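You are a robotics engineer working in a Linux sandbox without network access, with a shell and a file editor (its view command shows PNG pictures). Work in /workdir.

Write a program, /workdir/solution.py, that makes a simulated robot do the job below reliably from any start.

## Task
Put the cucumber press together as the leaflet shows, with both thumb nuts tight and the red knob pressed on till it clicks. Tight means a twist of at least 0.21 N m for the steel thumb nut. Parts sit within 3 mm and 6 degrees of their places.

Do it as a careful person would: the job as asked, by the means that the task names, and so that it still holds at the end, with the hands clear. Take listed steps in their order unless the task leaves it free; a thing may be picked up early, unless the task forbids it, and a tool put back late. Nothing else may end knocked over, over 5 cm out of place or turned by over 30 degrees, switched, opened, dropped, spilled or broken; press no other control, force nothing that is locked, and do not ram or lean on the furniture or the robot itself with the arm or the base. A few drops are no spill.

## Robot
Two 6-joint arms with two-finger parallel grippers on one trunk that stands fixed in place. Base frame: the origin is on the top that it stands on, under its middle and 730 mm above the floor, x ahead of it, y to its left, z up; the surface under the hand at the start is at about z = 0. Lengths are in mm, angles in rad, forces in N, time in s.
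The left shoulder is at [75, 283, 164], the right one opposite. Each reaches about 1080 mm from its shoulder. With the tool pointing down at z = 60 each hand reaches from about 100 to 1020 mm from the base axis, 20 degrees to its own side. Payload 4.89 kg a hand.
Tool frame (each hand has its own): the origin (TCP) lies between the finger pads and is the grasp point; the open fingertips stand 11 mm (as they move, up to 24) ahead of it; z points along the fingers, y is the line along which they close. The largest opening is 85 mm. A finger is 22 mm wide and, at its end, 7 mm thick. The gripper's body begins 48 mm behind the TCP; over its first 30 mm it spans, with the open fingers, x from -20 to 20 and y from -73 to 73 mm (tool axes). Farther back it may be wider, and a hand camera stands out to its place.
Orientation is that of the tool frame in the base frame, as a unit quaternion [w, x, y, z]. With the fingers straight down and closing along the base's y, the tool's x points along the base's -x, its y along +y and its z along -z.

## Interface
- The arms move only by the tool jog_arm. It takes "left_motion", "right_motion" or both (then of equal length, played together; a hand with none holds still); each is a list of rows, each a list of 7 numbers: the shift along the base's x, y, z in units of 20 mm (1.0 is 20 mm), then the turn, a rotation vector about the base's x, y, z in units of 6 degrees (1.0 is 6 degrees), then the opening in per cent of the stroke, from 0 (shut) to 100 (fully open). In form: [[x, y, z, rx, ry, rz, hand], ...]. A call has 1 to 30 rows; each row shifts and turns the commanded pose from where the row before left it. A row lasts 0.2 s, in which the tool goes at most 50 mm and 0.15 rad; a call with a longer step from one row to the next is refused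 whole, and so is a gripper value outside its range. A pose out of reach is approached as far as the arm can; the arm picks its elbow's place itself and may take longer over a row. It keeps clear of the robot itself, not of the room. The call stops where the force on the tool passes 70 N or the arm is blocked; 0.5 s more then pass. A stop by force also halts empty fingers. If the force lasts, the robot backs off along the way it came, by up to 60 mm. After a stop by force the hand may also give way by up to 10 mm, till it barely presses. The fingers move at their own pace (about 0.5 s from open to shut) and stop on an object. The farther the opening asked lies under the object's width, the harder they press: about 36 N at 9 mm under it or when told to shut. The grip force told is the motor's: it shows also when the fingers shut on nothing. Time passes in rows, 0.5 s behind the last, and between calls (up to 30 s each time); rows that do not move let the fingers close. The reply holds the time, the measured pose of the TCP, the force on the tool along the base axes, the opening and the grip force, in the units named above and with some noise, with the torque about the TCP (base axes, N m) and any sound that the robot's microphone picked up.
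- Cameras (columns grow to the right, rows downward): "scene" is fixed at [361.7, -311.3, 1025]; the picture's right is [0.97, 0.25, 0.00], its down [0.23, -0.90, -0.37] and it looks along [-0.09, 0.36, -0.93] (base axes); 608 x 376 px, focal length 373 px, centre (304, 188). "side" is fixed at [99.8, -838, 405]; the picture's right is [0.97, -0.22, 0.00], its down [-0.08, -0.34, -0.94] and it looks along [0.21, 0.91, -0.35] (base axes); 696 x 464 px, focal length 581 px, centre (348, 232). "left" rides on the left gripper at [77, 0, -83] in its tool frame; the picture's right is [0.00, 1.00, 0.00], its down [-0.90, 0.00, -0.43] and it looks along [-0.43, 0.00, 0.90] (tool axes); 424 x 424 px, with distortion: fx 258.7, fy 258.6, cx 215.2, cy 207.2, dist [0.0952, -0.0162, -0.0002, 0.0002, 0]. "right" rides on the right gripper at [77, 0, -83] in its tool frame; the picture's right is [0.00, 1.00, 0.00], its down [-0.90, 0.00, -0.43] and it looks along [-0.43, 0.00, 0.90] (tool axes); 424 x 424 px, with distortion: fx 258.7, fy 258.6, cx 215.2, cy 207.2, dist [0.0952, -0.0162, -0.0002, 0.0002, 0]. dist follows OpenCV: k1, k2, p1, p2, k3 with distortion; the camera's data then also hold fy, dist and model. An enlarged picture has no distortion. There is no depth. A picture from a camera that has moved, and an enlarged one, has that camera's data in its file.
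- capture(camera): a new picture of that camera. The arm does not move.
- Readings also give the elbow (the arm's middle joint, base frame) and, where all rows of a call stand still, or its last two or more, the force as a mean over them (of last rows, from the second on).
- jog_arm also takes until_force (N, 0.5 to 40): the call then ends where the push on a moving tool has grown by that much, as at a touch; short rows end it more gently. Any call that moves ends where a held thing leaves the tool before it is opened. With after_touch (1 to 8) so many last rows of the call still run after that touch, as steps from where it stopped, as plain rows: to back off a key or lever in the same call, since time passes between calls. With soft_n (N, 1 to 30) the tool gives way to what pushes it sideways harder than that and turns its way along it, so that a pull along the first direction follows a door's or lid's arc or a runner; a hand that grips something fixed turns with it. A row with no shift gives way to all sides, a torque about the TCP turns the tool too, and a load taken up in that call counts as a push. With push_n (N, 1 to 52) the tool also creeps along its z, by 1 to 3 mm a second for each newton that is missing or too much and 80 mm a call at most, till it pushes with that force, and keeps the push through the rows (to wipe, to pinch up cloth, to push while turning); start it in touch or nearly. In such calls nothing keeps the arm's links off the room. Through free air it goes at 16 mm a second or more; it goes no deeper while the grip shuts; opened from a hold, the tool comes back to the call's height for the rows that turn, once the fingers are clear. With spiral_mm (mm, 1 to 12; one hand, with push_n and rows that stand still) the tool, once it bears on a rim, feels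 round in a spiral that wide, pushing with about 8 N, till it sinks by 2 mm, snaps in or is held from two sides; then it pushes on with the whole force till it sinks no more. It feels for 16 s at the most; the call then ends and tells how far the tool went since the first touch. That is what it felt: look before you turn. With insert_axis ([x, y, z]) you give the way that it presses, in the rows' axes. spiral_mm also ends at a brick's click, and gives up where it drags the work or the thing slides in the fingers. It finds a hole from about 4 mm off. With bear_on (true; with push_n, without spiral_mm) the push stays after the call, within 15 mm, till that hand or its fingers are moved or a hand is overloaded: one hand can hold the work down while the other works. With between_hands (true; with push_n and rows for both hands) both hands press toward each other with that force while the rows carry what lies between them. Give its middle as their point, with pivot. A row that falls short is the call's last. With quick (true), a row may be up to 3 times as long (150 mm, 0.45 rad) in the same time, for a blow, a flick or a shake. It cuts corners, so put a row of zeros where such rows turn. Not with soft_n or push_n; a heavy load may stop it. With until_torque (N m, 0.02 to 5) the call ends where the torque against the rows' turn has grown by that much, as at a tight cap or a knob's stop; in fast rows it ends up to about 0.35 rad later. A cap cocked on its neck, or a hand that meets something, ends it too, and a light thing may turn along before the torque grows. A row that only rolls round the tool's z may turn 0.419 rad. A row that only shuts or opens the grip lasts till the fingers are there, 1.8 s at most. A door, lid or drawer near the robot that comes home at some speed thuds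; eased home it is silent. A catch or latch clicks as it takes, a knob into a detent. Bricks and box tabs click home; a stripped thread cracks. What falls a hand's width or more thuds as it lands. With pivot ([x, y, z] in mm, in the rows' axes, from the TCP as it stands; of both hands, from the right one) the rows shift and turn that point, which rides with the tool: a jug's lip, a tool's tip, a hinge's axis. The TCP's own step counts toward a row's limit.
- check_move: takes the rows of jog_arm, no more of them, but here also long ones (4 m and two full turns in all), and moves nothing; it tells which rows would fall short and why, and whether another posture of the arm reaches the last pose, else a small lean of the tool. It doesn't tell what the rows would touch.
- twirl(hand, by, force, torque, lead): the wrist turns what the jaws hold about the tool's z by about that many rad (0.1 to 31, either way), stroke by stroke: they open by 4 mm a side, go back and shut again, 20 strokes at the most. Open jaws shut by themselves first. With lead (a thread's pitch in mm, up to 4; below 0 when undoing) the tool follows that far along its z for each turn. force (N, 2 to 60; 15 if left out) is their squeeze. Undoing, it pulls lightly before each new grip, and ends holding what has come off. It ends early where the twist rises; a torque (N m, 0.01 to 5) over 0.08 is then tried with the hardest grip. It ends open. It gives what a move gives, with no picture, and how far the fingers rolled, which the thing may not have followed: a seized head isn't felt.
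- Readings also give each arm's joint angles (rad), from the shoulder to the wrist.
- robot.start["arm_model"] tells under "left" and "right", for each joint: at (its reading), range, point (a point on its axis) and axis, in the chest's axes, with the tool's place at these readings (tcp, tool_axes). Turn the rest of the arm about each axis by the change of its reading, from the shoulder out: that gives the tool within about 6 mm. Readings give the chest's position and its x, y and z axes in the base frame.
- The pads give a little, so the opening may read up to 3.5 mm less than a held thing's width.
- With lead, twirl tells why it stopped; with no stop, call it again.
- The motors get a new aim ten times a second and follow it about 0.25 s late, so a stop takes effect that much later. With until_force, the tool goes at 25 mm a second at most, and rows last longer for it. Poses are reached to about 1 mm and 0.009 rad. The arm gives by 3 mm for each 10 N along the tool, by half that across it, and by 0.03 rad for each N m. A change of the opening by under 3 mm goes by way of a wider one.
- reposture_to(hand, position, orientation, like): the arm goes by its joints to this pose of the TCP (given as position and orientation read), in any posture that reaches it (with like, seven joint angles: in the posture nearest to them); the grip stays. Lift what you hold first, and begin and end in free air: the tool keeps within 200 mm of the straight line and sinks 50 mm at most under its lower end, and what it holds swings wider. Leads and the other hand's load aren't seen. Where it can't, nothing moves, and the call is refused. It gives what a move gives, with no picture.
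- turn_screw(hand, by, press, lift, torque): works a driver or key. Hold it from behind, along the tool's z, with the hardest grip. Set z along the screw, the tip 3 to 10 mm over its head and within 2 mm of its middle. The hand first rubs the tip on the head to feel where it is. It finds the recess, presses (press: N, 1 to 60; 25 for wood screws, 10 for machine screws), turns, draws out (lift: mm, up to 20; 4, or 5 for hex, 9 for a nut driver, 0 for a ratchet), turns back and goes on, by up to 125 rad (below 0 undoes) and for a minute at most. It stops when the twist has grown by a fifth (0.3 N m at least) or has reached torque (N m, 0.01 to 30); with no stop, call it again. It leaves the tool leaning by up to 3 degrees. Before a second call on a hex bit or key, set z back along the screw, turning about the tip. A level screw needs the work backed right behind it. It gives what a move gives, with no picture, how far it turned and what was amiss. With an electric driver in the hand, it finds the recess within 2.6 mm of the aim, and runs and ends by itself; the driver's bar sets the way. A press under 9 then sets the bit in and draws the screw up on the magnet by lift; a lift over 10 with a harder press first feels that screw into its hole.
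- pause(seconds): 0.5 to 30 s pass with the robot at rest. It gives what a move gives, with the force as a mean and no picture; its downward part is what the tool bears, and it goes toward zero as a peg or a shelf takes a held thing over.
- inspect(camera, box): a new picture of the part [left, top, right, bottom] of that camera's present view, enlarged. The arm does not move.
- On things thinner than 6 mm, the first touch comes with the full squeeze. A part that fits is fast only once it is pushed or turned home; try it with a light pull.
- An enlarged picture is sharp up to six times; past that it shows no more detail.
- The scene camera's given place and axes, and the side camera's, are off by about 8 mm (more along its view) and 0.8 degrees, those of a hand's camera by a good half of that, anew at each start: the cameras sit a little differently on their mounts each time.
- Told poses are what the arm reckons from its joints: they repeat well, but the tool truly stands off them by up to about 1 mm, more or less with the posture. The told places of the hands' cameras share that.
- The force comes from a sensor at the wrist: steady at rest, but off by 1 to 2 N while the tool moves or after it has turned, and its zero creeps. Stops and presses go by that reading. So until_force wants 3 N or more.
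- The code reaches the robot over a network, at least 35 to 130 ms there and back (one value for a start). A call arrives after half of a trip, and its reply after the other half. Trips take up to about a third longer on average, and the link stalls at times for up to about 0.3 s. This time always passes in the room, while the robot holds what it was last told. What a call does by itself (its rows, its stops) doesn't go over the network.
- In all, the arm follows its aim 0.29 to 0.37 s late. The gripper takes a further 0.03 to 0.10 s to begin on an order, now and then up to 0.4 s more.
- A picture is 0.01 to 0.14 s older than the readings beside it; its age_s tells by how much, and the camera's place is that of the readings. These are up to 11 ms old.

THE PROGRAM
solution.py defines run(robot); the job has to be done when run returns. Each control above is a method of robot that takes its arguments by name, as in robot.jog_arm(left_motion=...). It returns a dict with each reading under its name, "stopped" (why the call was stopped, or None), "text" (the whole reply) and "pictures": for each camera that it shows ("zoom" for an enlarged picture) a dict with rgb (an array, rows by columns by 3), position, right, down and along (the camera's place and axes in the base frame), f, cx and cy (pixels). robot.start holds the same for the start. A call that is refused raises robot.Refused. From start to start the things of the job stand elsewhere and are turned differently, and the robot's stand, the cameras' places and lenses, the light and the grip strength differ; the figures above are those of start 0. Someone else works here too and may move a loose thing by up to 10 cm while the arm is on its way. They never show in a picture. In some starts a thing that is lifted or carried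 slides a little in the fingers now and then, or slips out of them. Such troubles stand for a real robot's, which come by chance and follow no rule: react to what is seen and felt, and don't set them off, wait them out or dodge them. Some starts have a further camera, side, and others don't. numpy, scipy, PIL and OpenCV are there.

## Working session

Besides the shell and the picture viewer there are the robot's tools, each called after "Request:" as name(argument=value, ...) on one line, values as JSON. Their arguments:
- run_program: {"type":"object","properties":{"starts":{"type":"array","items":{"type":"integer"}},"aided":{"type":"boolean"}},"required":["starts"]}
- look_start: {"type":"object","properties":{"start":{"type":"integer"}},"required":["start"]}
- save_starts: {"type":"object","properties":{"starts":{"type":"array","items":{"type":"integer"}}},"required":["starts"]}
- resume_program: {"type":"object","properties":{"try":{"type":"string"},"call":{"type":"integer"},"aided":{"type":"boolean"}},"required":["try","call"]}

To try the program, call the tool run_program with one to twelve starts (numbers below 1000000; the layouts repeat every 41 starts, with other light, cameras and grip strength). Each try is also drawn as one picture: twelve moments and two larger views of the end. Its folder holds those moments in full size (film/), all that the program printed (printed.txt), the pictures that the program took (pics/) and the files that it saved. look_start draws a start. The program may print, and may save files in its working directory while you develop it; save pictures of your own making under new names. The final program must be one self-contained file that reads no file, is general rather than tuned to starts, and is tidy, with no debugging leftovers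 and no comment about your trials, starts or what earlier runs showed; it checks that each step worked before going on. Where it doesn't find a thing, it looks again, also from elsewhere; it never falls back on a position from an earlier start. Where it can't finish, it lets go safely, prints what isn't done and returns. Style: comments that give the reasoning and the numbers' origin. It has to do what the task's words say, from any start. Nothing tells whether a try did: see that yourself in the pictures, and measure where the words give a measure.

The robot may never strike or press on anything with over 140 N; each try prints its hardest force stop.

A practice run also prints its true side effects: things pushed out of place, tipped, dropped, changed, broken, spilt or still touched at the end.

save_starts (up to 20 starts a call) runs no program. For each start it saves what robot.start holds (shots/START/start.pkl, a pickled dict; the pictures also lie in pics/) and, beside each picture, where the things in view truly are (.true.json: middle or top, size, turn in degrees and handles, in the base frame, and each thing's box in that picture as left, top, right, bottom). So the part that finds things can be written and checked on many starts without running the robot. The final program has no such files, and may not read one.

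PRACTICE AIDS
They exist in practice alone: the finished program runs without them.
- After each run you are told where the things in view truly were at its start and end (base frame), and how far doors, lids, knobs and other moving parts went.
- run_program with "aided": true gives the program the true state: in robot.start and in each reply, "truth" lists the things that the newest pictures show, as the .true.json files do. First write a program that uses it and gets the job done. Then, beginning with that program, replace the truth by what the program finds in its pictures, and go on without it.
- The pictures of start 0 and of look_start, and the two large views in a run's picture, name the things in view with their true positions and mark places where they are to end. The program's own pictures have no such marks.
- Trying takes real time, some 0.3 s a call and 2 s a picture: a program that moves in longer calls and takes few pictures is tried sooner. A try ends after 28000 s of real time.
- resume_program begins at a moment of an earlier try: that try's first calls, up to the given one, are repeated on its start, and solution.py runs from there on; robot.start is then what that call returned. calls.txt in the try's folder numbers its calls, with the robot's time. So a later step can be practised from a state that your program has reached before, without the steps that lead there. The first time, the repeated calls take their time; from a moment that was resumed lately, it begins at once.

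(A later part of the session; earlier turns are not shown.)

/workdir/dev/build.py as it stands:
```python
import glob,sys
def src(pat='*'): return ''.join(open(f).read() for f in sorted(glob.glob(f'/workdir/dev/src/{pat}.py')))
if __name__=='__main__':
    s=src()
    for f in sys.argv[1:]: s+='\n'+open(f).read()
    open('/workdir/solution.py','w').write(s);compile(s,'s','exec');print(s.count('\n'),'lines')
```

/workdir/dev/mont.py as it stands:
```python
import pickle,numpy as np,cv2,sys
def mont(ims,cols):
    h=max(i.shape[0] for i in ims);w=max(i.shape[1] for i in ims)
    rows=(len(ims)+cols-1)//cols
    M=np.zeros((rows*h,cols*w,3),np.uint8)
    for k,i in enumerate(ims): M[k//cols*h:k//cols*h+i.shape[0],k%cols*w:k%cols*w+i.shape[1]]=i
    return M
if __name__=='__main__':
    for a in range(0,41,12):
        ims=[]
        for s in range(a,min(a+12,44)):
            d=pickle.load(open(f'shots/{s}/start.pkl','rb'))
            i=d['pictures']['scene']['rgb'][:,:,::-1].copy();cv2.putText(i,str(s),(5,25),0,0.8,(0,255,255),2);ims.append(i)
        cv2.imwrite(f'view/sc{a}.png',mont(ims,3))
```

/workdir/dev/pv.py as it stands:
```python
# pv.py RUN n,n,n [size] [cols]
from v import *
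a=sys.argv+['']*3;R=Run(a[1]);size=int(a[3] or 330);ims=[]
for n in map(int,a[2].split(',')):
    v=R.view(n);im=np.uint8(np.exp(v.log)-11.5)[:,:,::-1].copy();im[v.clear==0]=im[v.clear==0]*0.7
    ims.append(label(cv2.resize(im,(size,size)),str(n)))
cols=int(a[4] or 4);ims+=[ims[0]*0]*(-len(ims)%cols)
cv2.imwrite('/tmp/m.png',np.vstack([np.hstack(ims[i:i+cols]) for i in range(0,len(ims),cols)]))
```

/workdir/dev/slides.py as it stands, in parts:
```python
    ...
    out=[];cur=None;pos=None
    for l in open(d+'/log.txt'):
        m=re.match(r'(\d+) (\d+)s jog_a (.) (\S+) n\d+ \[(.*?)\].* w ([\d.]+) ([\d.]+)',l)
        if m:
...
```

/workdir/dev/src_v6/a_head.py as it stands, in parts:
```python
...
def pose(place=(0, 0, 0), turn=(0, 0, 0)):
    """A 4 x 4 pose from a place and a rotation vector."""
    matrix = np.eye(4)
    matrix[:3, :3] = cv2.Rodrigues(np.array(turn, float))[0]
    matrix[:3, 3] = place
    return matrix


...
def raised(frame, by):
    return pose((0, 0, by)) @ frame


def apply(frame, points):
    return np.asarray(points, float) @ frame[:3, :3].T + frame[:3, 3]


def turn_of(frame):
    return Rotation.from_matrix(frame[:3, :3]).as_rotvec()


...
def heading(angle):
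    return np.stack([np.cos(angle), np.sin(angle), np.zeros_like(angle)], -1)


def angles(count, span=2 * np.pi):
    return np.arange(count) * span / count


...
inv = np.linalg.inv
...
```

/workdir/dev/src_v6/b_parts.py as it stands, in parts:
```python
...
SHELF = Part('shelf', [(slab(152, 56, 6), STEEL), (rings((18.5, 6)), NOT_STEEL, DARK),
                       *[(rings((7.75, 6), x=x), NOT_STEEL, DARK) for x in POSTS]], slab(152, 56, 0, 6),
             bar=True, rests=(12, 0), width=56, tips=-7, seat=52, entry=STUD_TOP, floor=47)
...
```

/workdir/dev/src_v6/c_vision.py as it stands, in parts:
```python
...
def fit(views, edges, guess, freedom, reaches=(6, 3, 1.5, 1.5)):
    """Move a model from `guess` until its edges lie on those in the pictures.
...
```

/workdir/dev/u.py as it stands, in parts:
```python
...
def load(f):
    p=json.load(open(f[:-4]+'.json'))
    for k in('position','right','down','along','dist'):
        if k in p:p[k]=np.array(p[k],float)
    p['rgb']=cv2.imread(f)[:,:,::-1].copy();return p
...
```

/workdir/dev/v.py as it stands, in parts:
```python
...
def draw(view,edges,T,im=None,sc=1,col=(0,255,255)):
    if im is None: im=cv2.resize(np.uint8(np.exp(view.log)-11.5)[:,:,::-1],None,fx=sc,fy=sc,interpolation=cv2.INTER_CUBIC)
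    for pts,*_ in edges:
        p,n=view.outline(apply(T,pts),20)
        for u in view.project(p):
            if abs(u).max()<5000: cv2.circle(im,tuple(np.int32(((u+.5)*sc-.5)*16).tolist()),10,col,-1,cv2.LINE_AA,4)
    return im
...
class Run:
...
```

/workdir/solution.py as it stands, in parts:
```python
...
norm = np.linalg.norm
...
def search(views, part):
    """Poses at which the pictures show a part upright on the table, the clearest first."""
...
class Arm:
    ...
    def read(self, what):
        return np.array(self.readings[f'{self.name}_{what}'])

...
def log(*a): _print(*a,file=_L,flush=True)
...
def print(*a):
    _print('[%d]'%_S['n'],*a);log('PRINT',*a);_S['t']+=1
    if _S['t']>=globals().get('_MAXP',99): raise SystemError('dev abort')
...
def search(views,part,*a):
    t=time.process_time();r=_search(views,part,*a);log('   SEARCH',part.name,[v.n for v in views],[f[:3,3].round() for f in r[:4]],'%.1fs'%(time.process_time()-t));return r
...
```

View /workdir/runs/034_start94/film.png

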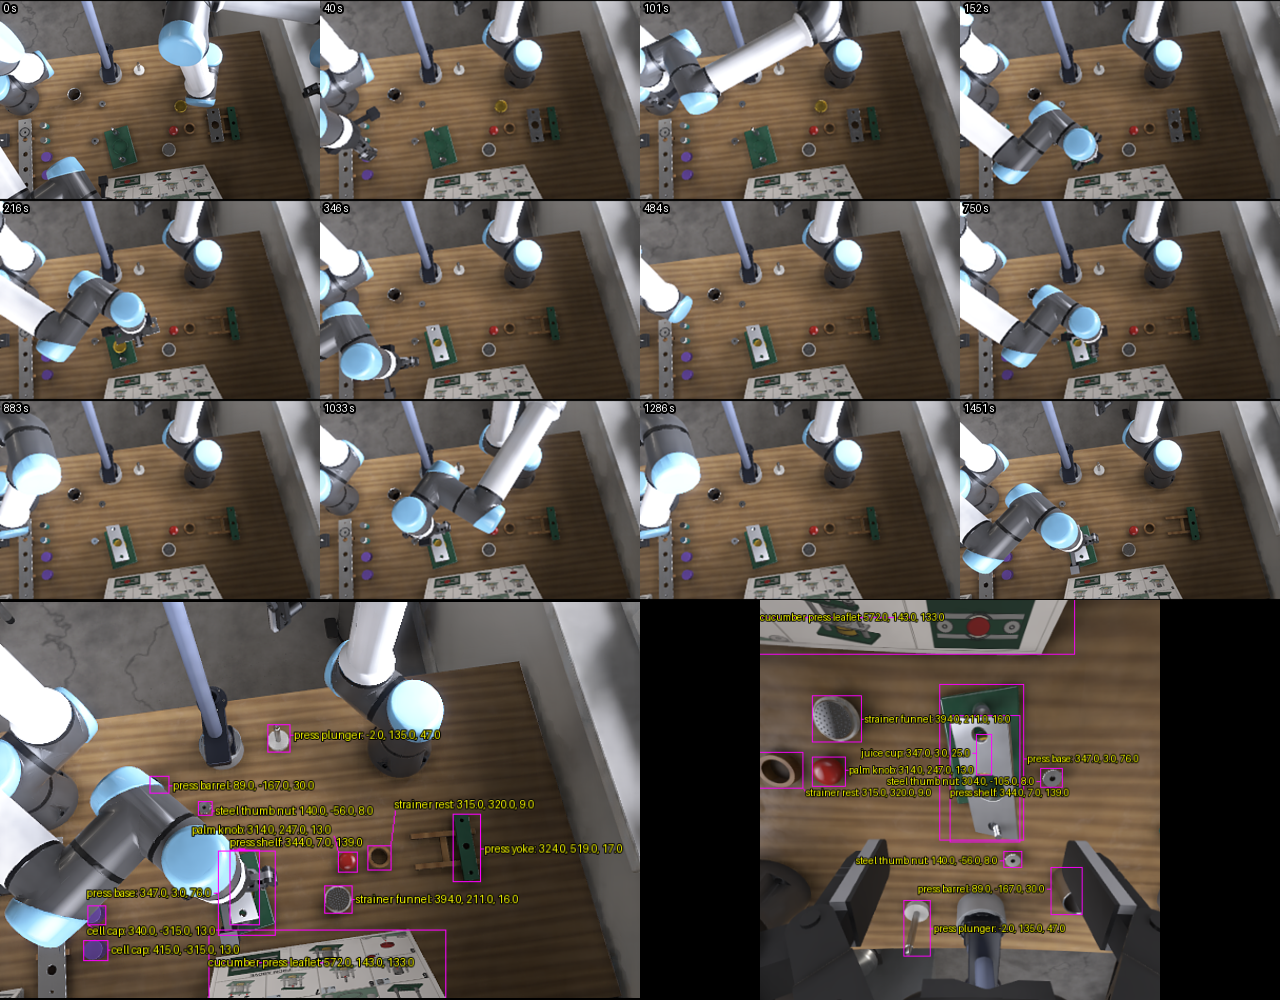

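```bash
cd /workdir/dev; python3 pv.py 034_start94 210,213,216,219,222,229 400 3; cat src/a_head.py src/b_parts.py
```

```text
"""Assemble the cucumber press."""
from dataclasses import dataclass
from functools import cached_property, partial
from itertools import product
from typing import NamedTuple

import cv2
import numpy as np
from scipy import ndimage
from scipy.optimize import least_squares
from scipy.spatial.transform import Rotation


# ---------------------------------------------------------------- geometry

def pose(place=(0, 0, 0), turn=(0, 0, 0)):
    """A 4 x 4 pose from a place and a rotation vector."""
    matrix = np.eye(4)
    matrix[:3, :3] = cv2.Rodrigues(np.array(turn, float))[0]
    matrix[:3, 3] = place
    return matrix


def upright(place, yaw=0.0):
    return pose(place, (0, 0, yaw))


def raised(frame, by):
    return pose((0, 0, by)) @ frame


def apply(frame, points):
    return np.asarray(points, float) @ frame[:3, :3].T + frame[:3, 3]


def turn_of(frame):
    return Rotation.from_matrix(frame[:3, :3]).as_rotvec()


def yaw_of(frame):
    """Heading of a frame, told by its y axis (for a tool, the line along which it closes)."""
    return np.arctan2(-frame[0, 1], frame[1, 1])


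def tilt_of(frame):
    return np.arccos(np.clip(frame[2, 2], -1, 1))


def blend(start, goal, share):
    """The pose at a share of the straight way from one pose to another."""
    place = start[:3, 3]
    return pose(place + share * (goal[:3, 3] - place), share * turn_of(goal @ inv(start))) @ pose(-place) @ start


def apart(one, other):
    """The level distance between two poses."""
    return norm((one - other)[:2, 3])


def distinct(frames):
    """The poses without those that repeat an earlier one's place."""
    kept = []
    for frame in frames:
        if all(apart(frame, other) > 20 for other in kept):
            kept.append(frame)
    return kept


def wrap(angle):
    return (angle + np.pi) % (2 * np.pi) - np.pi


def heading(angle):
    return np.stack([np.cos(angle), np.sin(angle), np.zeros_like(angle)], -1)


def angles(count, span=2 * np.pi):
    return np.arange(count) * span / count


def around(frame, *radii):
    """A pose, and six more on each of some level circles round it."""
    return [frame, *(pose(shift) @ frame for radius in radii for shift in radius * heading(angles(6)))]


def grid(xs, ys, zs=(0,)):
    return np.stack(np.meshgrid(xs, ys, zs), -1).reshape(-1, 3).astype(float)


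inv = np.linalg.inv
norm = np.linalg.norm


# ------------------------------------------------------------------- parts

# A tint is a set of weights on log R, log G and log B, so that the strength and the colour of
# the light drop out of its steps. Each edge names tints of which one is higher inside than outside.
STEEL, NOT_STEEL = (-0.65, 0.0, 1.0), (0.65, 0.0, -1.0)
GREEN, RED = (-1.0, 1.0, 0.0), (1.0, -1.0, 0.0)
BRIGHT, DARK = (0.15, 0.2, 0.25), (-0.15, -0.2, -0.25)
YELLOW = (0.0, 1.1, -0.6)


def rings(*circles, x=0.0):
    """Points on level circles, each given as (radius, height)."""
    return np.concatenate([r * heading(angles(48)) + (x, 0, z) for r, z in circles])


def slab(length, width, *heights):
    return grid((-length / 2, length / 2), (-width / 2, width / 2), heights)


def joined(*pieces):
    """A turned shape with steps: convex pieces, each given as the same number of circles."""
    return np.stack([rings(*circles) for circles in pieces])


def middle_of(points):
    return points.reshape(-1, 3).mean(0)


@dataclass(eq=False)
class Part:
    """A part in its own frame: z up from the middle of its foot, x along a bar."""
    name: str
    edges: list                 # each: points whose outline shows in a picture, then its tints
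    body: np.ndarray            # points whose convex hull holds the part
    details: tuple = ()         # edges that show only from close by
    falls: tuple = ()           # each: a tilt at which it may rest after a fall, then the edges that show
    hue: tuple = (0.0, -0.1)    # log R/G and log B/G of its surface
    bar: bool = False           # oblong, so that its heading matters
    rests: tuple = (0,)         # heights at which its foot may lie, the usual one first
    width: float = 0            # where it is gripped
    tips: float = 0             # height of the fingertips over its foot in that grip
    waist: float = 0            # height at which it is gripped when it has fallen over
    seat: float = 0             # height of its foot once it is put on the press
    entry: float = 0            # height of its foot where it first can touch the press
    floor: float = 0            # how low the fingertips may go beside it there

    @property
    def height(self):
        return self.body[:, 2].max()

    @property
    def close_edges(self):
        """Its edges against any ground: before other steel, only the brightness steps."""
        return [(*edge, BRIGHT, DARK) for edge in (*self.edges, *self.details)]

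    @cached_property
    def lies(self):
        """The ways it may rest on the table, upright first."""
        return [Lie(self, 0, *self.edges), *(Lie(self, *fall) for fall in self.falls)]


class Lie:
    """A part at rest at some tilt, in a frame that stands upright on the table under its middle."""

    def __init__(self, part, tilt, *edges):
        turn = pose(turn=(tilt, 0, 0) if part.bar else (0, tilt, 0))
        origin = (*apply(turn, middle_of(edges[0][0]))[:2], apply(turn, part.body)[:, 2].min())
        self.part, self.tilt = part, tilt
        self.pose = inv(pose(origin)) @ turn    # of the part in that frame
        self.body = apply(self.pose, part.body)
        self.edges = [(apply(self.pose, points), *tints) for points, *tints in edges]
        self.details = () if tilt else part.details
        self.oblong = part.bar or 0 < tilt < np.pi
        # The share of its outline that has to show. Steel on its side mirrors the table, so half may be missing.
        self.proof = 0.58 if tilt in (0, np.pi) else 0.45 if STEEL in edges[0][1:] else 0.75
        self.headings = angles(30, np.pi) if part.bar else angles(36 if self.oblong else 1)


# Sizes are those of the parts as measured in enlarged pictures. The posts stand 120 mm apart on
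# a plate 12 mm thick; each has a collar up to 52, a column up to 129 and an M8 stud up to 153.
# The seats follow from stacking the parts on these. Each grip is as deep as the table allows,
# so that a part that slides by some millimetres is still held.
POSTS = (-60.0, 60.0)
STUD_TOP = 153.0
NUT_HOME = 139.0    # the top of the yoke
LEAD = 1.25         # pitch of an M8 thread
SIDE, HEAD = np.pi / 2, np.pi       # the tilts of a part on its side and on its head

PLATE = np.concatenate([slab(169.4, 105, 3, 9), slab(165, 109.2, 3, 9), slab(166, 106, 0.4, 11.6)])
STUDS = [(rings((3.2, STUD_TOP), x=x), STEEL, BRIGHT, DARK) for x in POSTS]
BASE = Part('base', [(PLATE, STEEL)], PLATE, hue=(-0.3, -0.2), bar=True)

BOWL = rings((26, 0), (28, 2), (28, 25.5)), YELLOW
CUP = Part('juice cup', [BOWL], rings((28, 0), (28, 26)), [(rings((25, 25.5)), DARK)], [(SIDE, BOWL), (HEAD, BOWL)],
           hue=(0.25, -1.0), width=56, tips=7, waist=14, seat=12, entry=18, floor=20)

SHELF = Part('shelf', [(slab(152, 56, 6), STEEL), (rings((18.5, 6)), NOT_STEEL, DARK),
                       *[(rings((7.75, 6), x=x), NOT_STEEL, DARK) for x in POSTS]], slab(152, 56, 0, 6),
             bar=True, rests=(12, 0), width=56, tips=-7, seat=52, entry=STUD_TOP, floor=47)

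RIM, SIEVE = (rings((29, 16), (29, 26)), STEEL), (rings((24, 32)), STEEL)
FUNNEL = joined([(6, 0), (18, 11), (18, 32)], [(29, 16), (29, 21), (29, 26)]), STEEL, BRIGHT
STRAINER = Part('strainer', [RIM, SIEVE], rings((6, 0), (29, 16), (29, 26), (24, 32)), (),
                [(np.arctan2(16, 23), RIM, SIEVE), (SIDE, FUNNEL), (HEAD, RIM)],
                width=58, tips=14, waist=21, seat=42, entry=58, floor=59)

TUBE = rings((29, 0), (29, 60))
BARREL = Part('barrel', [(rings((28.7, 60)), STEEL), (rings((26, 58.5)), DARK)], TUBE, (),
              [(SIDE, (TUBE, STEEL, BRIGHT))], width=58, tips=30, waist=30, seat=68, entry=74)

PIN = [(rings(*circles), STEEL, BRIGHT, DARK) for circles in ([(3.2, 94)], [(3.2, 94), (4.8, 92)], [(7, 81)])]
STAMP = joined([(23.5, 0), (25.5, 2), (25.5, 13.5)], [(6.5, 12), (6.5, 45), (6.5, 82)]), STEEL, BRIGHT
PLUNGER = Part('plunger', [(rings((25.5, 2), (25.4, 12.5)), STEEL)], rings((25.5, 0), (25.5, 14), (5, 94)), PIN,
               [(np.arctan2(80, -20), STAMP)], width=14, tips=57, waist=45, seat=74, entry=128, floor=129)

BEAM = slab(152, 34, 0, 10), GREEN
BORES = [(rings((radius, 10), x=x), RED) for x, radius in ((-60, 4.75), (0, 7.6), (60, 4.75))]
YOKE = Part('yoke', [BEAM], BEAM[0], BORES, [(SIDE, BEAM)],
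            hue=(-0.3, -0.2), bar=True, rests=(12, 0), width=34, tips=-3, seat=129, entry=168, floor=129)

KNURL = joined([(10, 0), (10, 6)], [(14.5, 5), (14.5, 16)]), STEEL, BRIGHT, DARK
NUT = Part('thumb nut', [(rings((13.7, 16)), STEEL), (rings((4.3, 16)), DARK)], rings((10, 0), (15, 5), (15, 16)), (),
           [(SIDE, KNURL), (HEAD, (rings((13.7, 5)), STEEL), (rings((4.5, 0.5)), DARK))],
           width=30, tips=3, waist=10, seat=147, entry=STUD_TOP)

DOME = rings((11, 0), (21, 6), (21, 18), (17.5, 23), (8.5, 26)), RED
KNOB = Part('knob', [DOME], DOME[0], (), [(SIDE, DOME), (HEAD, DOME, (rings((5.5, 0.5)), DARK))],
            hue=(1.05, -0.1), width=42, tips=3, waist=13, seat=157, entry=168)
```

View /tmp/m.png

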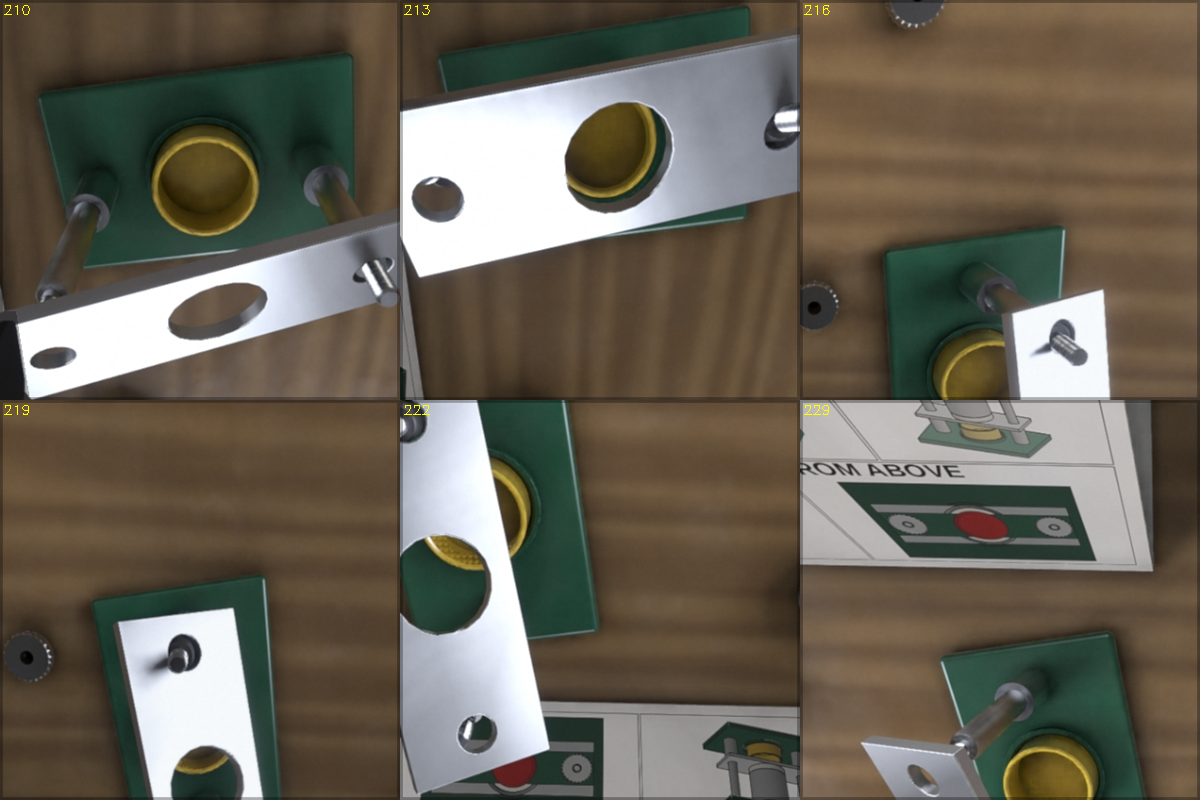

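```bash
cd /workdir/dev; cat src/c_vision.py; cat v.py
```

```text
# ------------------------------------------------------------------ vision

class Camera:
    """A hand camera; `mount` leads from the place it is told to have to its true one."""

    def __init__(self):
        self.mount = np.eye(4)

    def calibrate(self, sights, mark):
        """Choose the mount with which the lines of sight to a mark all meet at the mark's height.

        `sights` are pairs of a view and the mark's pixel in it. Returns by how far each still misses.
        """
        def misses(values):
            mount, place = pose(values[:3], values[3:6] / 500), mark + (*values[6:], 0)
            return np.array([(view.project(place, mount) - pixel) / view.scale(mark) for view, pixel in sights])

        # A mount is off by some 5 mm and 0.01 rad, a line of sight by 0.3 mm.
        values = least_squares(lambda values: np.append(misses(values) / 0.3, values[:6] / 5),
                               np.zeros(8), loss='soft_l1', f_scale=2).x
        self.mount = pose(values[:3], values[3:6] / 500)
        return norm(misses(values), axis=1)


class View:
    """An enlarged (hence undistorted) picture with its camera's pose."""

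    def __init__(self, picture, camera):
        self.camera = camera
        self.told = pose(picture['position'])
        self.told[:3, :3] = np.transpose([picture[axis] for axis in ('right', 'down', 'along')])
        self.focal = picture['f']
        self.centre = np.array([picture['cx'], picture['cy']])
        # The 12 grey levels added keep the grain of dark areas from growing in the logarithm.
        self.log = np.log(np.asarray(picture['rgb'], np.float32) + 12)
        self.clear = np.zeros(self.log.shape[:2], np.uint8)
        self.clear[3:-3, 3:-3] = 1
        self.cache = {}

    @property
    def eye(self):
        return self.told @ self.camera.mount

    def project(self, points, mount=None):
        """Pixels of points in the base frame."""
        eye = self.eye if mount is None else self.told @ mount
        local = (points - eye[:3, 3]) @ eye[:3, :3]
        return self.centre + self.focal * local[..., :2] / np.maximum(local[..., 2:], 1)

    def scale(self, point):
        """Pixels to the millimetre at a point."""
        return self.focal / max((point - self.eye[:3, 3]) @ self.eye[:3, 2], 1)

    def hide(self, points):
        """Mark what lies behind the convex hull of `points` as not seen."""
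        hull = cv2.convexHull(np.int32(np.clip(self.project(points), -9999, 9999)))
        cv2.fillConvexPoly(self.clear, hull, 0)

    def shows(self, points):
        return sample(self.clear, self.project(points)) > 0

    def clutter(self):
        """Mask of all that is not bare table: it has another hue than the wood, or sharp edges."""
        if 'clutter' not in self.cache:
            soft = cv2.GaussianBlur(self.log, (0, 0), 1.5)
            hue = soft[..., ::2] - soft[..., 1:2]
            brown = hue[(hue[..., 0] > 0.08) & (hue[..., 1] < -0.2)]
            wood = np.median(brown, 0) if len(brown) else (0.25, -0.4)
            mask = (norm(hue - wood, axis=2) > 0.2) | (norm(self.slope(BRIGHT, 1.0), axis=2) > 0.15)
            self.cache['clutter'] = cv2.morphologyEx(np.uint8(mask), cv2.MORPH_CLOSE, np.ones((7, 7)))
        return self.cache['clutter']

    def slope(self, tint, blur):
        """Gradient of a tint, scaled so that a sharp edge reads as the height of its step."""
        if (tint, blur) not in self.cache:
            image = cv2.GaussianBlur(self.log @ np.float32(tint), (0, 0), blur)
            self.cache[tint, blur] = np.dstack(np.gradient(image)[::-1]) * np.float32(2.5 * np.hypot(blur, 1))
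        return self.cache[tint, blur]

    def outline(self, points, count):
        """Evenly spread points on the outline of a convex shape or of joined ones, and its inward normals there."""
        if points.ndim > 2:
            spread, normals = map(np.array, zip(*(self.outline(piece, count) for piece in points)))
            pixels = self.project(spread)
            covered = (((pixels[:, :, None, None] - pixels) * normals).sum(-1) > 0.5).all(-1).any(-1)
            return spread[~covered], normals[~covered]
        pixels = self.project(points)
        hull = cv2.convexHull(np.float32(pixels), returnPoints=False)[:, 0]
        hull = np.append(hull, hull[0])
        sides = np.diff(pixels[hull], axis=0)
        lengths = norm(sides, axis=1) + 1e-9
        ends = np.cumsum(lengths)
        along = (np.arange(count) + 0.5) / count * ends[-1]
        side = np.searchsorted(ends, along)
        rest = ((ends[side] - along) / lengths[side])[:, None]
        spread = rest * points[hull[side]] + (1 - rest) * points[hull[side + 1]]
        return spread, sides[side, ::-1] * (-1, 1) / lengths[side, None]


def sample(image, pixels):
    table = np.float32(pixels).reshape(-1, pixels.shape[-2], 2)
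    return cv2.remap(image, table, None, cv2.INTER_LINEAR).reshape(pixels.shape[:-1] + image.shape[2:])


def occupied(views, points, unseen=True):
    """Whether something may stand at each point: no picture shows bare table behind it or under it."""
    bare, seen = False, False
    for view in views:
        for spots in (points, points * (1, 1, 0)):
            bare = bare | (view.shows(spots) & (sample(view.clutter(), view.project(spots)) == 0))
        seen = seen | view.shows(points * (1, 1, 0))
    return ~bare & (seen | unseen)


class Trace:
    """A model outline, `inset` mm inward, and the edge found for it in one picture, up to `reach` mm to either side."""

    def __init__(self, view, points, tints, reach, inset=0.0):
        self.view, self.scale = view, view.scale(middle_of(points))
        self.points, self.normals = view.outline(points, 64)
        pixels = view.project(self.points) + inset * self.scale * self.normals
        steps = np.linspace(-1, 1, 41) * max(reach * self.scale, 2.5)
        across = pixels[:, None] + steps[:, None] * self.normals[:, None]
        rise = np.max([(sample(view.slope(tint, 1.0), across) * self.normals[:, None]).sum(-1)
                       for tint in tints], 0)
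        peaks = rise[:, 1:-1] * (rise[:, 1:-1] >= rise[:, :-2]) * (rise[:, 1:-1] > rise[:, 2:])
        best = (peaks * (1 - 0.5 * (steps[1:-1] / steps[-1]) ** 2)).argmax(1)
        each = np.arange(len(best))
        before, top, after = (rise[each, best + k] for k in range(3))
        between = np.clip((after - before) / (4 * top - 2 * (before + after) + 1e-9), -1, 1)
        self.found = pixels + (steps[best + 1] + between * (steps[1] - steps[0]))[:, None] * self.normals
        self.shown = view.shows(self.points)
        # Wood grain makes steps of up to 0.05, a part's edge mostly over 0.15.
        self.weight = np.clip((peaks[each, best] - 0.05) / 0.1, 0, 1) * self.shown
        # The models are good to 0.3 mm, a found edge to 0.6 px.
        self.noise = max(0.3 * self.scale, 0.6)

    def misfit(self, inset, motion=np.eye(4)):
        pixels = self.view.project(apply(motion, self.points))
        return (((pixels - self.found) * self.normals).sum(1) + inset * self.scale) / self.noise


def support(views, edges, frame, insets):
    """The share of a model's visible edges that the pictures bear out."""
    seen = shown = 0
    for view in views:
        for (points, *tints), inset in zip(edges, insets):
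            trace = Trace(view, apply(frame, points), tints, 1.0, inset)
            seen += (trace.weight * (abs(trace.misfit(inset)) < 2.5)).sum()
            shown += trace.shown.sum()
    return seen / max(shown, 24 * len(edges))


def fit(views, edges, guess, freedom, reaches=(6, 3, 1.5, 1.5)):
    """Move a model from `guess` until its edges lie on those in the pictures.

    `freedom` tells by how much the guess may be off, along and about its own axes. A chamfer
    looks like either of its faces as the light falls, so each edge may also lie some 0.3 mm
    farther in or out all round. Returns the pose and its support.
    """
    freedom = np.append(freedom, [0.3] * len(edges))
    basis = np.diag(freedom)[freedom > 0]
    values, unit = np.zeros(len(basis)), np.eye(len(basis))

    def unpack(values):
        shift, turn, insets = np.split(values @ basis, (3, 6))
        return guess @ pose(shift, turn), insets

    def misfits(values):
        moved, insets = unpack(values)
        motion = moved @ inv(frame)
        return np.concatenate([trace.misfit(insets[index], motion) for index, trace in traces])

    frame, insets = unpack(values)
    for reach in reaches:
        traces = [(index, Trace(view, apply(frame, points), tints, reach, insets[index]))
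                  for view in views for index, (points, *tints) in enumerate(edges)]
        weights = np.concatenate([trace.weight for _, trace in traces])
        for softness in np.array([3, 1.5, 0.8, 0.8]) * reach:
            now = misfits(values)
            slopes = np.array([misfits(values + 1e-3 * nudge) - now for nudge in unit]) / 1e-3
            weighted = slopes * weights / (1 + (now / softness) ** 2) ** 2
            # Neighbouring edge points err alike, so ten of them count as one against the guess.
            values = values - np.linalg.solve(weighted @ slopes.T + 10 * unit, weighted @ now + 10 * values)
        frame, insets = unpack(values)
    return frame, support(views, edges, frame, insets)


def best_fit(views, edges, guesses, freedom):
    """Fit from several guesses. The first is the likeliest, so another has to do clearly better."""
    fits = [fit(views, edges, guess, freedom, (2, 1.2, 0.8)) for guess in guesses]
    best = max(fits, key=lambda result: result[1])
    return best if best[1] > fits[0][1] + 0.05 else fits[0]


def spot(view, lie):
    """Rough poses at which a picture may show a part that lies so on the table."""
    tile, step = 60, 4
    shifts = grid(*[np.arange(-tile / 2, tile / 2, step)] * 2)
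    tiles = grid(np.arange(-60, 661, tile), np.arange(-630, 631, tile), lie.part.rests[:1])
    middle = middle_of(lie.edges[0][0])
    taken = sample(view.clutter() * view.clear, view.project(tiles[:, None] + shifts + middle)).any(1)
    blur = round(2.0 * view.focal / view.eye[2, 3], 1)
    edges = []
    for points, tint, *_ in lie.edges[:2]:
        slope = view.slope(tint, blur)
        edges.append((points, slope / (norm(slope, axis=2, keepdims=True) + 0.08) * view.clear[..., None]))
    hits = []
    for place in tiles[taken]:
        frames = [upright(place, yaw) for yaw in lie.headings]
        scores = np.zeros((len(frames), len(shifts)))
        for score, frame in zip(scores, frames):
            for points, ways in edges:
                points, normals = view.outline(apply(frame, points), 24)
                score += (sample(ways, view.project(points + shifts[:, None])) * normals).sum((1, 2))
        turn, shift = np.unravel_index(scores.argmax(), scores.shape)
        hits.append((scores.max(), pose(shifts[shift]) @ frames[turn]))
    return [frame for _, frame in sorted(hits, key=lambda hit: -hit[0])[:4]]


def coloured(view, lie, frame):
    """Whether the picture has the part's hue inside its outline."""
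    rim = view.outline(apply(frame, lie.edges[0][0]), 40)[0]
    inside = np.concatenate([rim.mean(0) + size * (rim - rim.mean(0)) for size in (0.7, 0.9)])
    colour = sample(view.log, view.project(inside))
    # A colour cast shifts a hue by up to 0.25, and glare may wash a strong one out by half or more.
    off = norm(colour[:, ::2] - colour[:, 1:2] - lie.part.hue, axis=1)
    return np.mean(off < max(0.35, 0.55 * norm(lie.part.hue))) > 0.25


def search(views, part):
    """Poses at which the pictures show a part upright on the table, the clearest first."""
    found, lie, turn = [], part.lies[0], 0.2 * part.bar
    for view in views:
        for rough in spot(view, lie):
            frame, _ = fit([view], part.edges, rough, (10, 10, 6, 0, 0, turn), (6, 3, 1.5))
            # From one place the height is vague: move along the line of sight to the nearest that can be.
            sight = apply(frame, middle_of(part.edges[0][0])) - view.eye[:3, 3]
            rise = min(np.subtract(part.rests, frame[2, 3]), key=abs)
            frame = pose(sight * rise / sight[2]) @ frame
            frame, share = fit([view], part.edges, frame, (10, 10, 0, 0, 0, turn), (2, 1.5))
            share *= view.shows(view.outline(apply(frame, part.edges[0][0]), 40)[0]).mean()
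            if share > 0.4 and coloured(view, lie, frame):
                found.append((share, frame))
    # A real thing shows at the same place from everywhere; a drawing on the leaflet does not.
    scores = [share + 0.1 * min(sum(apart(frame, other) < 20 for _, other in found), 2) for share, frame in found]
    return distinct(found[index][1] for index in np.argsort(scores)[::-1])


def newcomers(views, earlier):
    """Places where the earlier pictures showed bare table and these show a thing, whatever its shape."""
    xs, ys = np.arange(0, 590, 3), np.arange(-560, 530, 3)
    table = grid(xs, ys, (10,)).reshape(len(ys), len(xs), 3)
    new = ndimage.binary_fill_holes(occupied(views, table, False) & ~occupied(earlier, table, False))
    labels, count = ndimage.label(ndimage.binary_opening(new, np.ones((3, 3))))
    # A nut on its side, the smallest case, covers some 40 of these 3 mm cells.
    patches = [table[labels == label] for label in range(1, count + 1)]
    return [upright(patch.mean(0) * (1, 1, 0)) for patch in patches if len(patch) > 20]


def recognise(views, lies, near):
    """Which of these ways a part lies and where, from a picture from above and one from aside; else None."""
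    found = []
    for lie in lies:
        edges, turn = [*lie.edges, *lie.details], 0.4 * lie.oblong
        roughs = [rough for rough in spot(views[0], lie) if apart(rough, near) < 50][:2]
        if lie.oblong and lie.tilt:
            # At first sight, a fallen part looks much the same at several headings.
            roughs = [rough @ upright((0, 0, 0), yaw) for rough in roughs for yaw in angles(8)]
        elif roughs:
            # A rough pose may have one of the part's edges on another.
            roughs = around(roughs[0], 5) + roughs[1:]
        trials = [(rest, (10, 10, 1, 0, 0, turn)) for rest in lie.part.rests]
        trials += [(height, (10, 10, 10, 0.3, 0.3, turn)) for height in (5, 13)]
        for rough, (height, freedom) in product(roughs, trials):
            frame, _ = fit(views, lie.edges, raised(rough, height - rough[2, 3]), freedom, (6, 3))
            frame, share = fit(views, edges, frame, freedom, (4, 2, 1.5))
            if share > lie.proof and coloured(views[0], lie, frame) and -3 < apply(frame, lie.body)[:, 2].min() < 17:
                # It is less likely to lean on something, or to lie on the base, than to rest level.
                unusual = tilt_of(frame) > 0.01 or abs(np.subtract(lie.part.rests, frame[2, 3])).min() > 3
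                # A second edge speaks for a lie if it shows, and against it if it does not.
                found.append(((share - 0.5) * min(len(edges), 2) - 0.12 * unusual, lie, frame))
    return max(found, key=lambda result: result[0])[1:] if found else None


import sys,time;sys.path.insert(0,'/workdir/dev')
from u import *
from mont import mont
from build import src
exec(src('[abc]_*'))
NAMES={'press base':BASE,'juice cup':CUP,'press shelf':SHELF,'strainer funnel':STRAINER,'press barrel':BARREL,'press plunger':PLUNGER,'press yoke':YOKE,'steel thumb nut':NUT,'palm knob':KNOB}
def tpose(t): return upright((*t['centre'][:2],t['foot_top_z'][0]),np.radians(t['yaw']))
def draw(view,edges,T,im=None,sc=1,col=(0,255,255)):
    if im is None: im=cv2.resize(np.uint8(np.exp(view.log)-11.5)[:,:,::-1],None,fx=sc,fy=sc,interpolation=cv2.INTER_CUBIC)
    for pts,*_ in edges:
        p,n=view.outline(apply(T,pts),20)
        for u in view.project(p):
            if abs(u).max()<5000: cv2.circle(im,tuple(np.int32(((u+.5)*sc-.5)*16).tolist()),10,col,-1,cv2.LINE_AA,4)
    return im
def label(im,t): cv2.putText(im,t,(3,14),0,0.45,(0,255,255),1);return im
class Run:
    def __init__(s,name):
        s.d='/workdir/runs/'+name;s.S=pickle.load(open(s.d+'/rec.pkl','rb'));s.fits=s.S['fits'];s.name=name
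        fs=sorted(glob.glob(s.d+'/pics/*_zoom.png'),key=lambda f:int(f.split('/')[-1].split('_')[0]))
        ks=sorted(s.S['views']);s.files=dict(zip(ks,fs[-len(ks):]))
    def view(s,n,mount=None,cam=None):
        p,h,c,sh=s.S['views'][n];p=dict(p,rgb=cv2.imread(s.files[n])[:,:,::-1])
        if cam is None: cam=Camera();cam.mount=np.eye(4) if mount is None else mount
        v=View(p,cam);v.clear=np.unpackbits(c)[:sh[0]*sh[1]].reshape(sh);v.n=n;v.hand=h;return v
    def views(s,f):
        cam=Camera();cam.mount=f['mount'];return [s.view(n,cam=cam) for n in f['views']]
    def true(s,n,key,near=None):
        T=[t for t in s.S['truth'].get(n) or [] if t['name'].endswith(key)]
        return min(T,key=lambda t:0 if near is None else norm(near[:2]-t['centre'][:2])) if T else None
```

```bash
cd /workdir/dev; cat drop.py; python3 drop.py 2>&1 | tail -70
```

```text
def _run(robot):
    import zlib
    job=Job(robot);job.prepare(0);rng=np.random.default_rng(zlib.crc32(str(robot.start['right_position']).encode()))
    R=job.arms[0];_S['drops']=[]
    for part,_ in list(job.steps):
        try:
            arm=job.pick(part)
            for _ in range(300):
                sp=np.array([rng.uniform(170,420),rng.uniform(-280,280),0]);yaw=arm.posture(upright(sp)@DOWN)[0]+rng.choice([-1,1])*rng.uniform(1.8,2.5)
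                if norm((sp-job.base[:3,3])[:2])<150 or occupied(job.overview,sp+rings((10,0),(30,0),(50,0))).any(): continue
                g=upright(sp+(0,0,250),yaw)@DOWN;g2=g@pose(turn=(0,-rng.uniform(1.0,1.9),0))
                if arm.strain(g)<5 and arm.can_follow(arm.route(g,260)+line(g,g2,20)): break
            arm.travel(g,job.carry_height(arm));arm.move(g2);arm.part=None;arm.open_to(85);arm.move(g)
        except Setback as e:
            print(e);job.withdraw()
        robot.pause(seconds=3)
    job.survey(0);_S['ov']=[v.n for v in job.overview];_S['mounts']={a.name:a.camera.mount for a in job.arms};_S['base']=job.base
    T={}
    for n in _S['ov']:
        for t in _S['truth'][n]: T[t['name'],tuple(np.round(np.array(t['centre'])/20))]=t
    for t in sorted(T.values(),key=lambda t:-t['centre'][1]):
        nm=t['name'].split()[-1]
        if nm not in 'cup shelf funnel barrel plunger yoke nut knob'.split(): continue
        c=np.array(t['centre'],float);ns=[];r={'shelf':80,'yoke':80,'plunger':55,'barrel':42,'nut':18,'knob':24}.get(nm,32)
        try:
            yaw=R.posture(upright(c)@DOWN)[0]+rng.uniform(-1.5,1.5)
            for aside in (0,170):
                job.look_over(R,c-aside*heading(yaw),yaw,ALOFT if not aside else CRUISE);ns.append(R.close_up(c+grid((-r,r),(-r,r))).n)
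        except Setback as e: print(e)
        _S['drops'].append((t,ns));_print(nm,t['tilt'],end='; ')
```

```bash
cd /workdir/dev; cat > land.py <<'E'
import glob,pickle,re,numpy as np
seen=set();nrun=0
for d in sorted(glob.glob('/workdir/runs/0[23]*')):
    try: S=pickle.load(open(d+'/rec.pkl','rb'));L=open(d+'/log.txt').read().split('\n')
    except Exception: continue
    if 'def _sab' in open(d+'/solution.py').read() or 'zlib' in open(d+'/solution.py').read(): continue
    nrun+=1
    last=None
    for l in L:
        if re.match(r'\d+ \d+s',l): last=l
        m=re.match(r'PRINT Setback: the (.*) slipped',l)
        if m:
            n=int(last.split()[0]);key={'strainer':'funnel'}.get(m[1],m[1].split()[-1])
            pos=re.search(r'\[(.*?)\]',last)[1];p=np.array([float(x) for x in pos.split(',')])
            T=[t for k in sorted(S['truth']) if n<k<n+28 for t in S['truth'][k] or [] if t['name'].endswith(key)]
            T0=[t for k in sorted(S['truth']) if k<n for t in S['truth'][k] or [] if t['name'].endswith(key)]
            B=[t for k in sorted(S['truth']) if k<n for t in S['truth'][k] or [] if t['name'].endswith('base')]
            T=[t for t in T if all(np.linalg.norm(np.subtract(t['centre'],u['centre']))>3 for u in T0)] or T
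            t=T[0] if T else None
            print(d[14:].replace('start',''),key,last.split()[4][:22],p.round(),'->',t and (t['centre'],t.get('tilt'),'moved %d'%np.hypot(*(p[:2]-t['centre'][:2])),'toBase %d'%np.hypot(*np.subtract(t['centre'],B[-1]['centre'])[:2])))
print(nrun)
E
python3 land.py | sed 's/\.0//g; s/  */ /g' | cut -c1-150
```

```text
020_0 plunger move<pick [ 133. -217. 131.] -> None
020_1 shelf travel<look_over<find_ [ 235. -115. 296.] -> ([223, -111, 11], 6, 'moved 12', 'toBase 108')
020_1 shelf travel<look_over<find_ [ 222. -111. 208.] -> None
020_2 plunger travel<look_over<find_ [ 456. -180. 277.] -> ([486, -281, 47], 0, 'moved 105', 'toBase 258')
021_13 nut move<pick<persist [ 166. -198. 51.] -> ([161, -209, 8], 0, 'moved 12', 'toBase 150')
021_13 nut travel<look_over<find_ [ 168. -178. 225.] -> ([231, -232, 8], 0, 'moved 82', 'toBase 187')
021_13 knob travel<look_over<find_ [ 200. -288. 225.] -> ([220, -245, 13], 180, 'moved 47', 'toBase 196')
021_19 nut travel<set_down<withdr [464. 222. 104.] -> ([463, 223, 8], 0, 'moved 1', 'toBase 412')
021_19 nut travel<look_over<find_ [348. 120. 224.] -> ([507, 193, 8], 180, 'moved 174', 'toBase 425')
022_14 shelf travel<look_over<find_ [321. 201. 294.] -> ([365, 239, 15], 0, 'moved 58', 'toBase 342')
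022_14 barrel travel<look_over<find_ [ 269. -303. 244.] -> ([334, -503, 30], 180, 'moved 210', 'toBase 500')
022_14 nut travel<look_over<find_ [ 313. -230. 196.] -> None
022_20 nut travel<look_over<find_ [ 345. -204. 224.] -> None
022_22 shelf travel<look_over<find_ [197. 304. 226.] -> ([197, 294, 15], 0, 'moved 10', 'toBase 253')
022_22 barrel move<pick<persist [119. 194. 92.] -> ([105, 195, 30], 0, 'moved 13', 'toBase 248')
022_22 barrel travel<look_over<find_ [268. 163. 244.] -> None
022_26 knob travel<look_over<find_ [244. -34. 224.] -> ([145, -57, 13], 0, 'moved 102', 'toBase 181')
022_29 plunger travel<look_over<find_ [ 177. -171. 276.] -> ([127, -199, 47], 0, 'moved 57', 'toBase 273')
022_29 plunger move<pick<persist [ 126. -200. 130.] -> ([126, -199, 47], 0, 'moved 0', 'toBase 274')
028_38 nut travel<look_over<find_ [ 153. -162. 200.] -> ([146, -162, 8], 0, 'moved 7', 'toBase 139')
028_40 nut move<pick<persist [ 465. -206. 52.] -> ([462, -201, 8], 0, 'moved 5', 'toBase 306')
028_41 nut move<pick<persist [ 247. -354. 52.] -> ([260, -92, 147], 0, 'moved 261', 'toBase 59')
028_41 knob move<pick<persist [ 360. -209. 60.] -> ([360, -208, 13], 0, 'moved 0', 'toBase 205')
028_42 barrel travel<look_over<find_ [ 427. -124. 244.] -> ([480, -181, 30], 0, 'moved 77', 'toBase 253')
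028_42 plunger travel<look_over<find_ [ 388. -366. 276.] -> ([391, -375, 47], 0, 'moved 9', 'toBase 369')
028_44 yoke travel<look_over<find_ [390. 325. 294.] -> ([396, 283, 17], 180, 'moved 41', 'toBase 316')
028_44 yoke travel<look_over<find_ [331. -44. 294.] -> ([306, -123, 5], 180, 'moved 82', 'toBase 135')
029_50 barrel move<pick<persist [ 462. -245. 92.] -> ([462, -245, 30], 0, 'moved 0', 'toBase 372')
029_50 nut move<pick<persist [431. 271. 52.] -> ([151, 29, 147], 0, 'moved 370', 'toBase 60')
029_64 plunger travel<look_over<find_ [228. -86. 276.] -> ([239, -113, 47], 0, 'moved 28', 'toBase 101')
030_58 plunger travel<look_over<find_ [ 312. -214. 276.] -> ([279, -266, 47], 0, 'moved 61', 'toBase 224')
030_59 nut travel<look_over<find_ [ 222. -406. 223.] -> ([225, -385, 8], 180, 'moved 20', 'toBase 275')
030_59 nut move<pick<persist [382. 210. 68.] -> ([392, 230, 8], 180, 'moved 22', 'toBase 368')
030_59 nut move<pick<persist [383. 231. 54.] -> ([195, -126, 147], 0, 'moved 403', 'toBase 59')
030_59 nut travel<look_over<find_ [341. 122. 54.] -> ([338, 121, 8], 0, 'moved 3', 'toBase 247')
030_61 barrel travel<look_over<find_ [ 352. -179. 244.] -> ([358, -182, 30], 0, 'moved 6', 'toBase 300')
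030_61 nut travel<look_over<find_ [ 320. -314. 193.] -> ([308, -315, 8], 0, 'moved 12', 'toBase 379')
030_65 funnel travel<look_over<find_ [324. -42. 230.] -> ([267, 55, 17], 35, 'moved 112', 'toBase 178')
030_65 nut travel<look_over<find_ [ 398. -346. 215.] -> ([378, -344, 8], 0, 'moved 19', 'toBase 238')
030_65 nut move<pick<persist [ 386. -339. 55.] -> ([378, -344, 8], 0, 'moved 9', 'toBase 238')
032_78 funnel move<pick<persist [259. 176. 63.] -> ([259, 177, 16], 0, 'moved 1', 'toBase 179')
032_78 nut travel<look_over<find_ [374. -69. 225.] -> ([191, -150, 8], 180, 'moved 200', 'toBase 178')
032_78 nut move<pick<persist [ 335. -199. 68.] -> ([371, -198, 8], 0, 'moved 35', 'toBase 213')
033_85 shelf travel<look_over<find_ [377. 270. 186.] -> ([373, 269, 15], 0, 'moved 3', 'toBase 294')
033_85 nut travel<look_over<find_ [380. 21. 224.] -> ([400, -15, 8], 0, 'moved 40', 'toBase 148')
034_87 shelf travel<look_over<find_ [329. 22. 295.] -> ([320, -23, 11], 175, 'moved 46', 'toBase 109')
034_87 barrel move<pick<persist [ 312. -251. 92.] -> ([330, -246, 30], 0, 'moved 18', 'toBase 274')
034_89 nut travel<look_over<find_ [ 236. -120. 225.] -> ([307, -187, 8], 0, 'moved 97', 'toBase 162')
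034_89 nut move<pick<persist [ 392. -320. 51.] -> ([158, -154, 147], 0, 'moved 286', 'toBase 60')
034_91 nut travel<set_down<withdr [ 140. -268. 225.] -> ([67, -341, 8], 180, 'moved 103', 'toBase 398')
034_94 shelf travel<place<persist [347. 2. 215.] -> ([344, 7, 139], 30, 'moved 5', 'toBase 5')
034_95 nut travel<look_over<find_ [192. -95. 224.] -> ([214, -167, 8], 0, 'moved 75', 'toBase 122')
102
```

```bash
cd /workdir/dev; cat sab.py; cat sub.py; cat > h1.py <<'E'
from v import *
np.set_printoptions(precision=2,suppress=True)
R=Run('034_start94')
for f in [f for f in R.fits if f['who']=='seated'][:4]:
    views=R.views(f);seat=f['guess'];part=SHELF;t=time.time()
    res=[]
    for h in np.arange(0,part.entry-part.seat+6,8):
        for tilt in [(0,0,0),*(0.35*heading(angles(4)))]:
            fr,q=fit(views,part.edges,raised(seat,h)@pose(turn=tilt),(10,10,10,.3,.3,.2),(12,8,4))
            fr,q=fit(views,part.close_edges,fr,(10,10,10,.3,.3,.2),(4,2,1.5))
            res.append((q,h,fr))
    res.sort(key=lambda r:-r[0])
    print(time.time()-t,[(round(q,2),h) for q,h,_ in res[:8]]);fr=res[0][2];print(apply(fr,(0,0,3)),np.degrees(turn_of(inv(seat)@fr)))
cv2.imwrite('/tmp/m.png',np.hstack([cv2.resize(draw(v,part.edges,fr),(500,500)) for v in views]))
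E
python3 h1.py
```

```text
# practice only: let each part fall once, tilted, on its way to the press
import zlib
_place=Job.place;_done=set();_MAXP=45
def place(s,arm,x):
    part=arm.part
    if (part.name,x) in _done: return _place(s,arm,x)
    _done.add((part.name,x));rng=np.random.default_rng(zlib.crc32(str((arm.robot.start['right_position'],part.name,x)).encode()))
    for _ in range(400):
        sp=np.array([rng.uniform(170,420),rng.uniform(-280,280),0]);yaw=arm.posture(upright(sp)@DOWN).swing+rng.choice([-1,1])*rng.uniform(1.8,2.5)
        if norm((sp-s.base[:3,3])[:2])<140 or occupied(s.overview,sp+rings((10,0),(30,0),(50,0))).any(): continue
        g=upright(sp+(0,0,215),yaw)@DOWN;g2=g@pose(turn=(0,-rng.uniform(1.0,1.9)*(.2 if part.bar else 1),0))
        if arm.strain(g)<5 and s.risk(g2,60)<1.5 and arm.posture(g2).leftmost<480 and s.strain(arm,g2)<100 and s.strain(arm,blend(g,g2,.6))<100 and arm.can_follow(arm.route(g,260)+line(g,g2,20)): break
    else: return _place(s,arm,x)
    arm.travel(g,s.carry_height(arm));arm.move(g2);arm.part=None;arm.open_to(85);arm.move(g)
    raise Setback('DROP '+part.name)
Job.place=place
_p0=_print
def _print(*a,**k):
    if not k and len(a)>1:
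        t=' '.join(map(str,a))
        for u,v in(('Setback: ',''),('the ',''),('has to be stood up and gripped anew','UP'),('was not found within reach','LOST'),('thumb ',''),('juice ',''),(' out of hand','')): t=t.replace(u,v)
        return _p0(t,end=' ')
    _p0(*a,**k)
import os;os.chdir('/workdir/dev/src')
def sub(f,a,b,n=1):
    s=open(f).read();assert a in s,a;open(f,'w').write(s.replace(a,b) if n==0 else s.replace(a,b,n))
def between(f,a,b,new):
    s=open(f).read();i=s.index(a);j=s.index(b,i+1) if b else len(s);open(f,'w').write(s[:i]+new+s[j:])
10.239281177520752 [(np.float64(0.66), np.float64(104.0)), (np.float64(0.62), np.float64(96.0)), (np.float64(0.61), np.float64(96.0)), (np.float64(0.59), np.float64(104.0)), (np.float64(0.59), np.float64(96.0)), (np.float64(0.59), np.float64(104.0)), (np.float64(0.59), np.float64(88.0)), (np.float64(0.59), np.float64(96.0))]
[347.79   1.36 127.67] [  5.97   0.89 -21.55]
9.694465160369873 [(np.float64(0.95), np.float64(104.0)), (np.float64(0.95), np.float64(104.0)), (np.float64(0.95), np.float64(96.0)), (np.float64(0.94), np.float64(96.0)), (np.float64(0.94), np.float64(88.0)), (np.float64(0.94), np.float64(88.0)), (np.float64(0.94), np.float64(80.0)), (np.float64(0.94), np.float64(104.0))]
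[344.53   6.8  139.23] [-27.13 -12.65   0.  ]
9.7968909740448 [(np.float64(0.95), np.float64(104.0)), (np.float64(0.95), np.float64(80.0)), (np.float64(0.95), np.float64(96.0)), (np.float64(0.95), np.float64(104.0)), (np.float64(0.95), np.float64(104.0)), (np.float64(0.95), np.float64(80.0)), (np.float64(0.95), np.float64(96.0)), (np.float64(0.95), np.float64(88.0))]
[344.63   6.87 138.99] [-27.18 -12.59   0.06]
9.36590313911438 [(np.float64(0.95), np.float64(104.0)), (np.float64(0.95), np.float64(96.0)), (np.float64(0.95), np.float64(96.0)), (np.float64(0.95), np.float64(104.0)), (np.float64(0.95), np.float64(104.0)), (np.float64(0.95), np.float64(88.0)), (np.float64(0.95), np.float64(88.0)), (np.float64(0.95), np.float64(104.0))]
[344.27   6.77 139.2 ] [-27.19 -12.65  -0.04]
```

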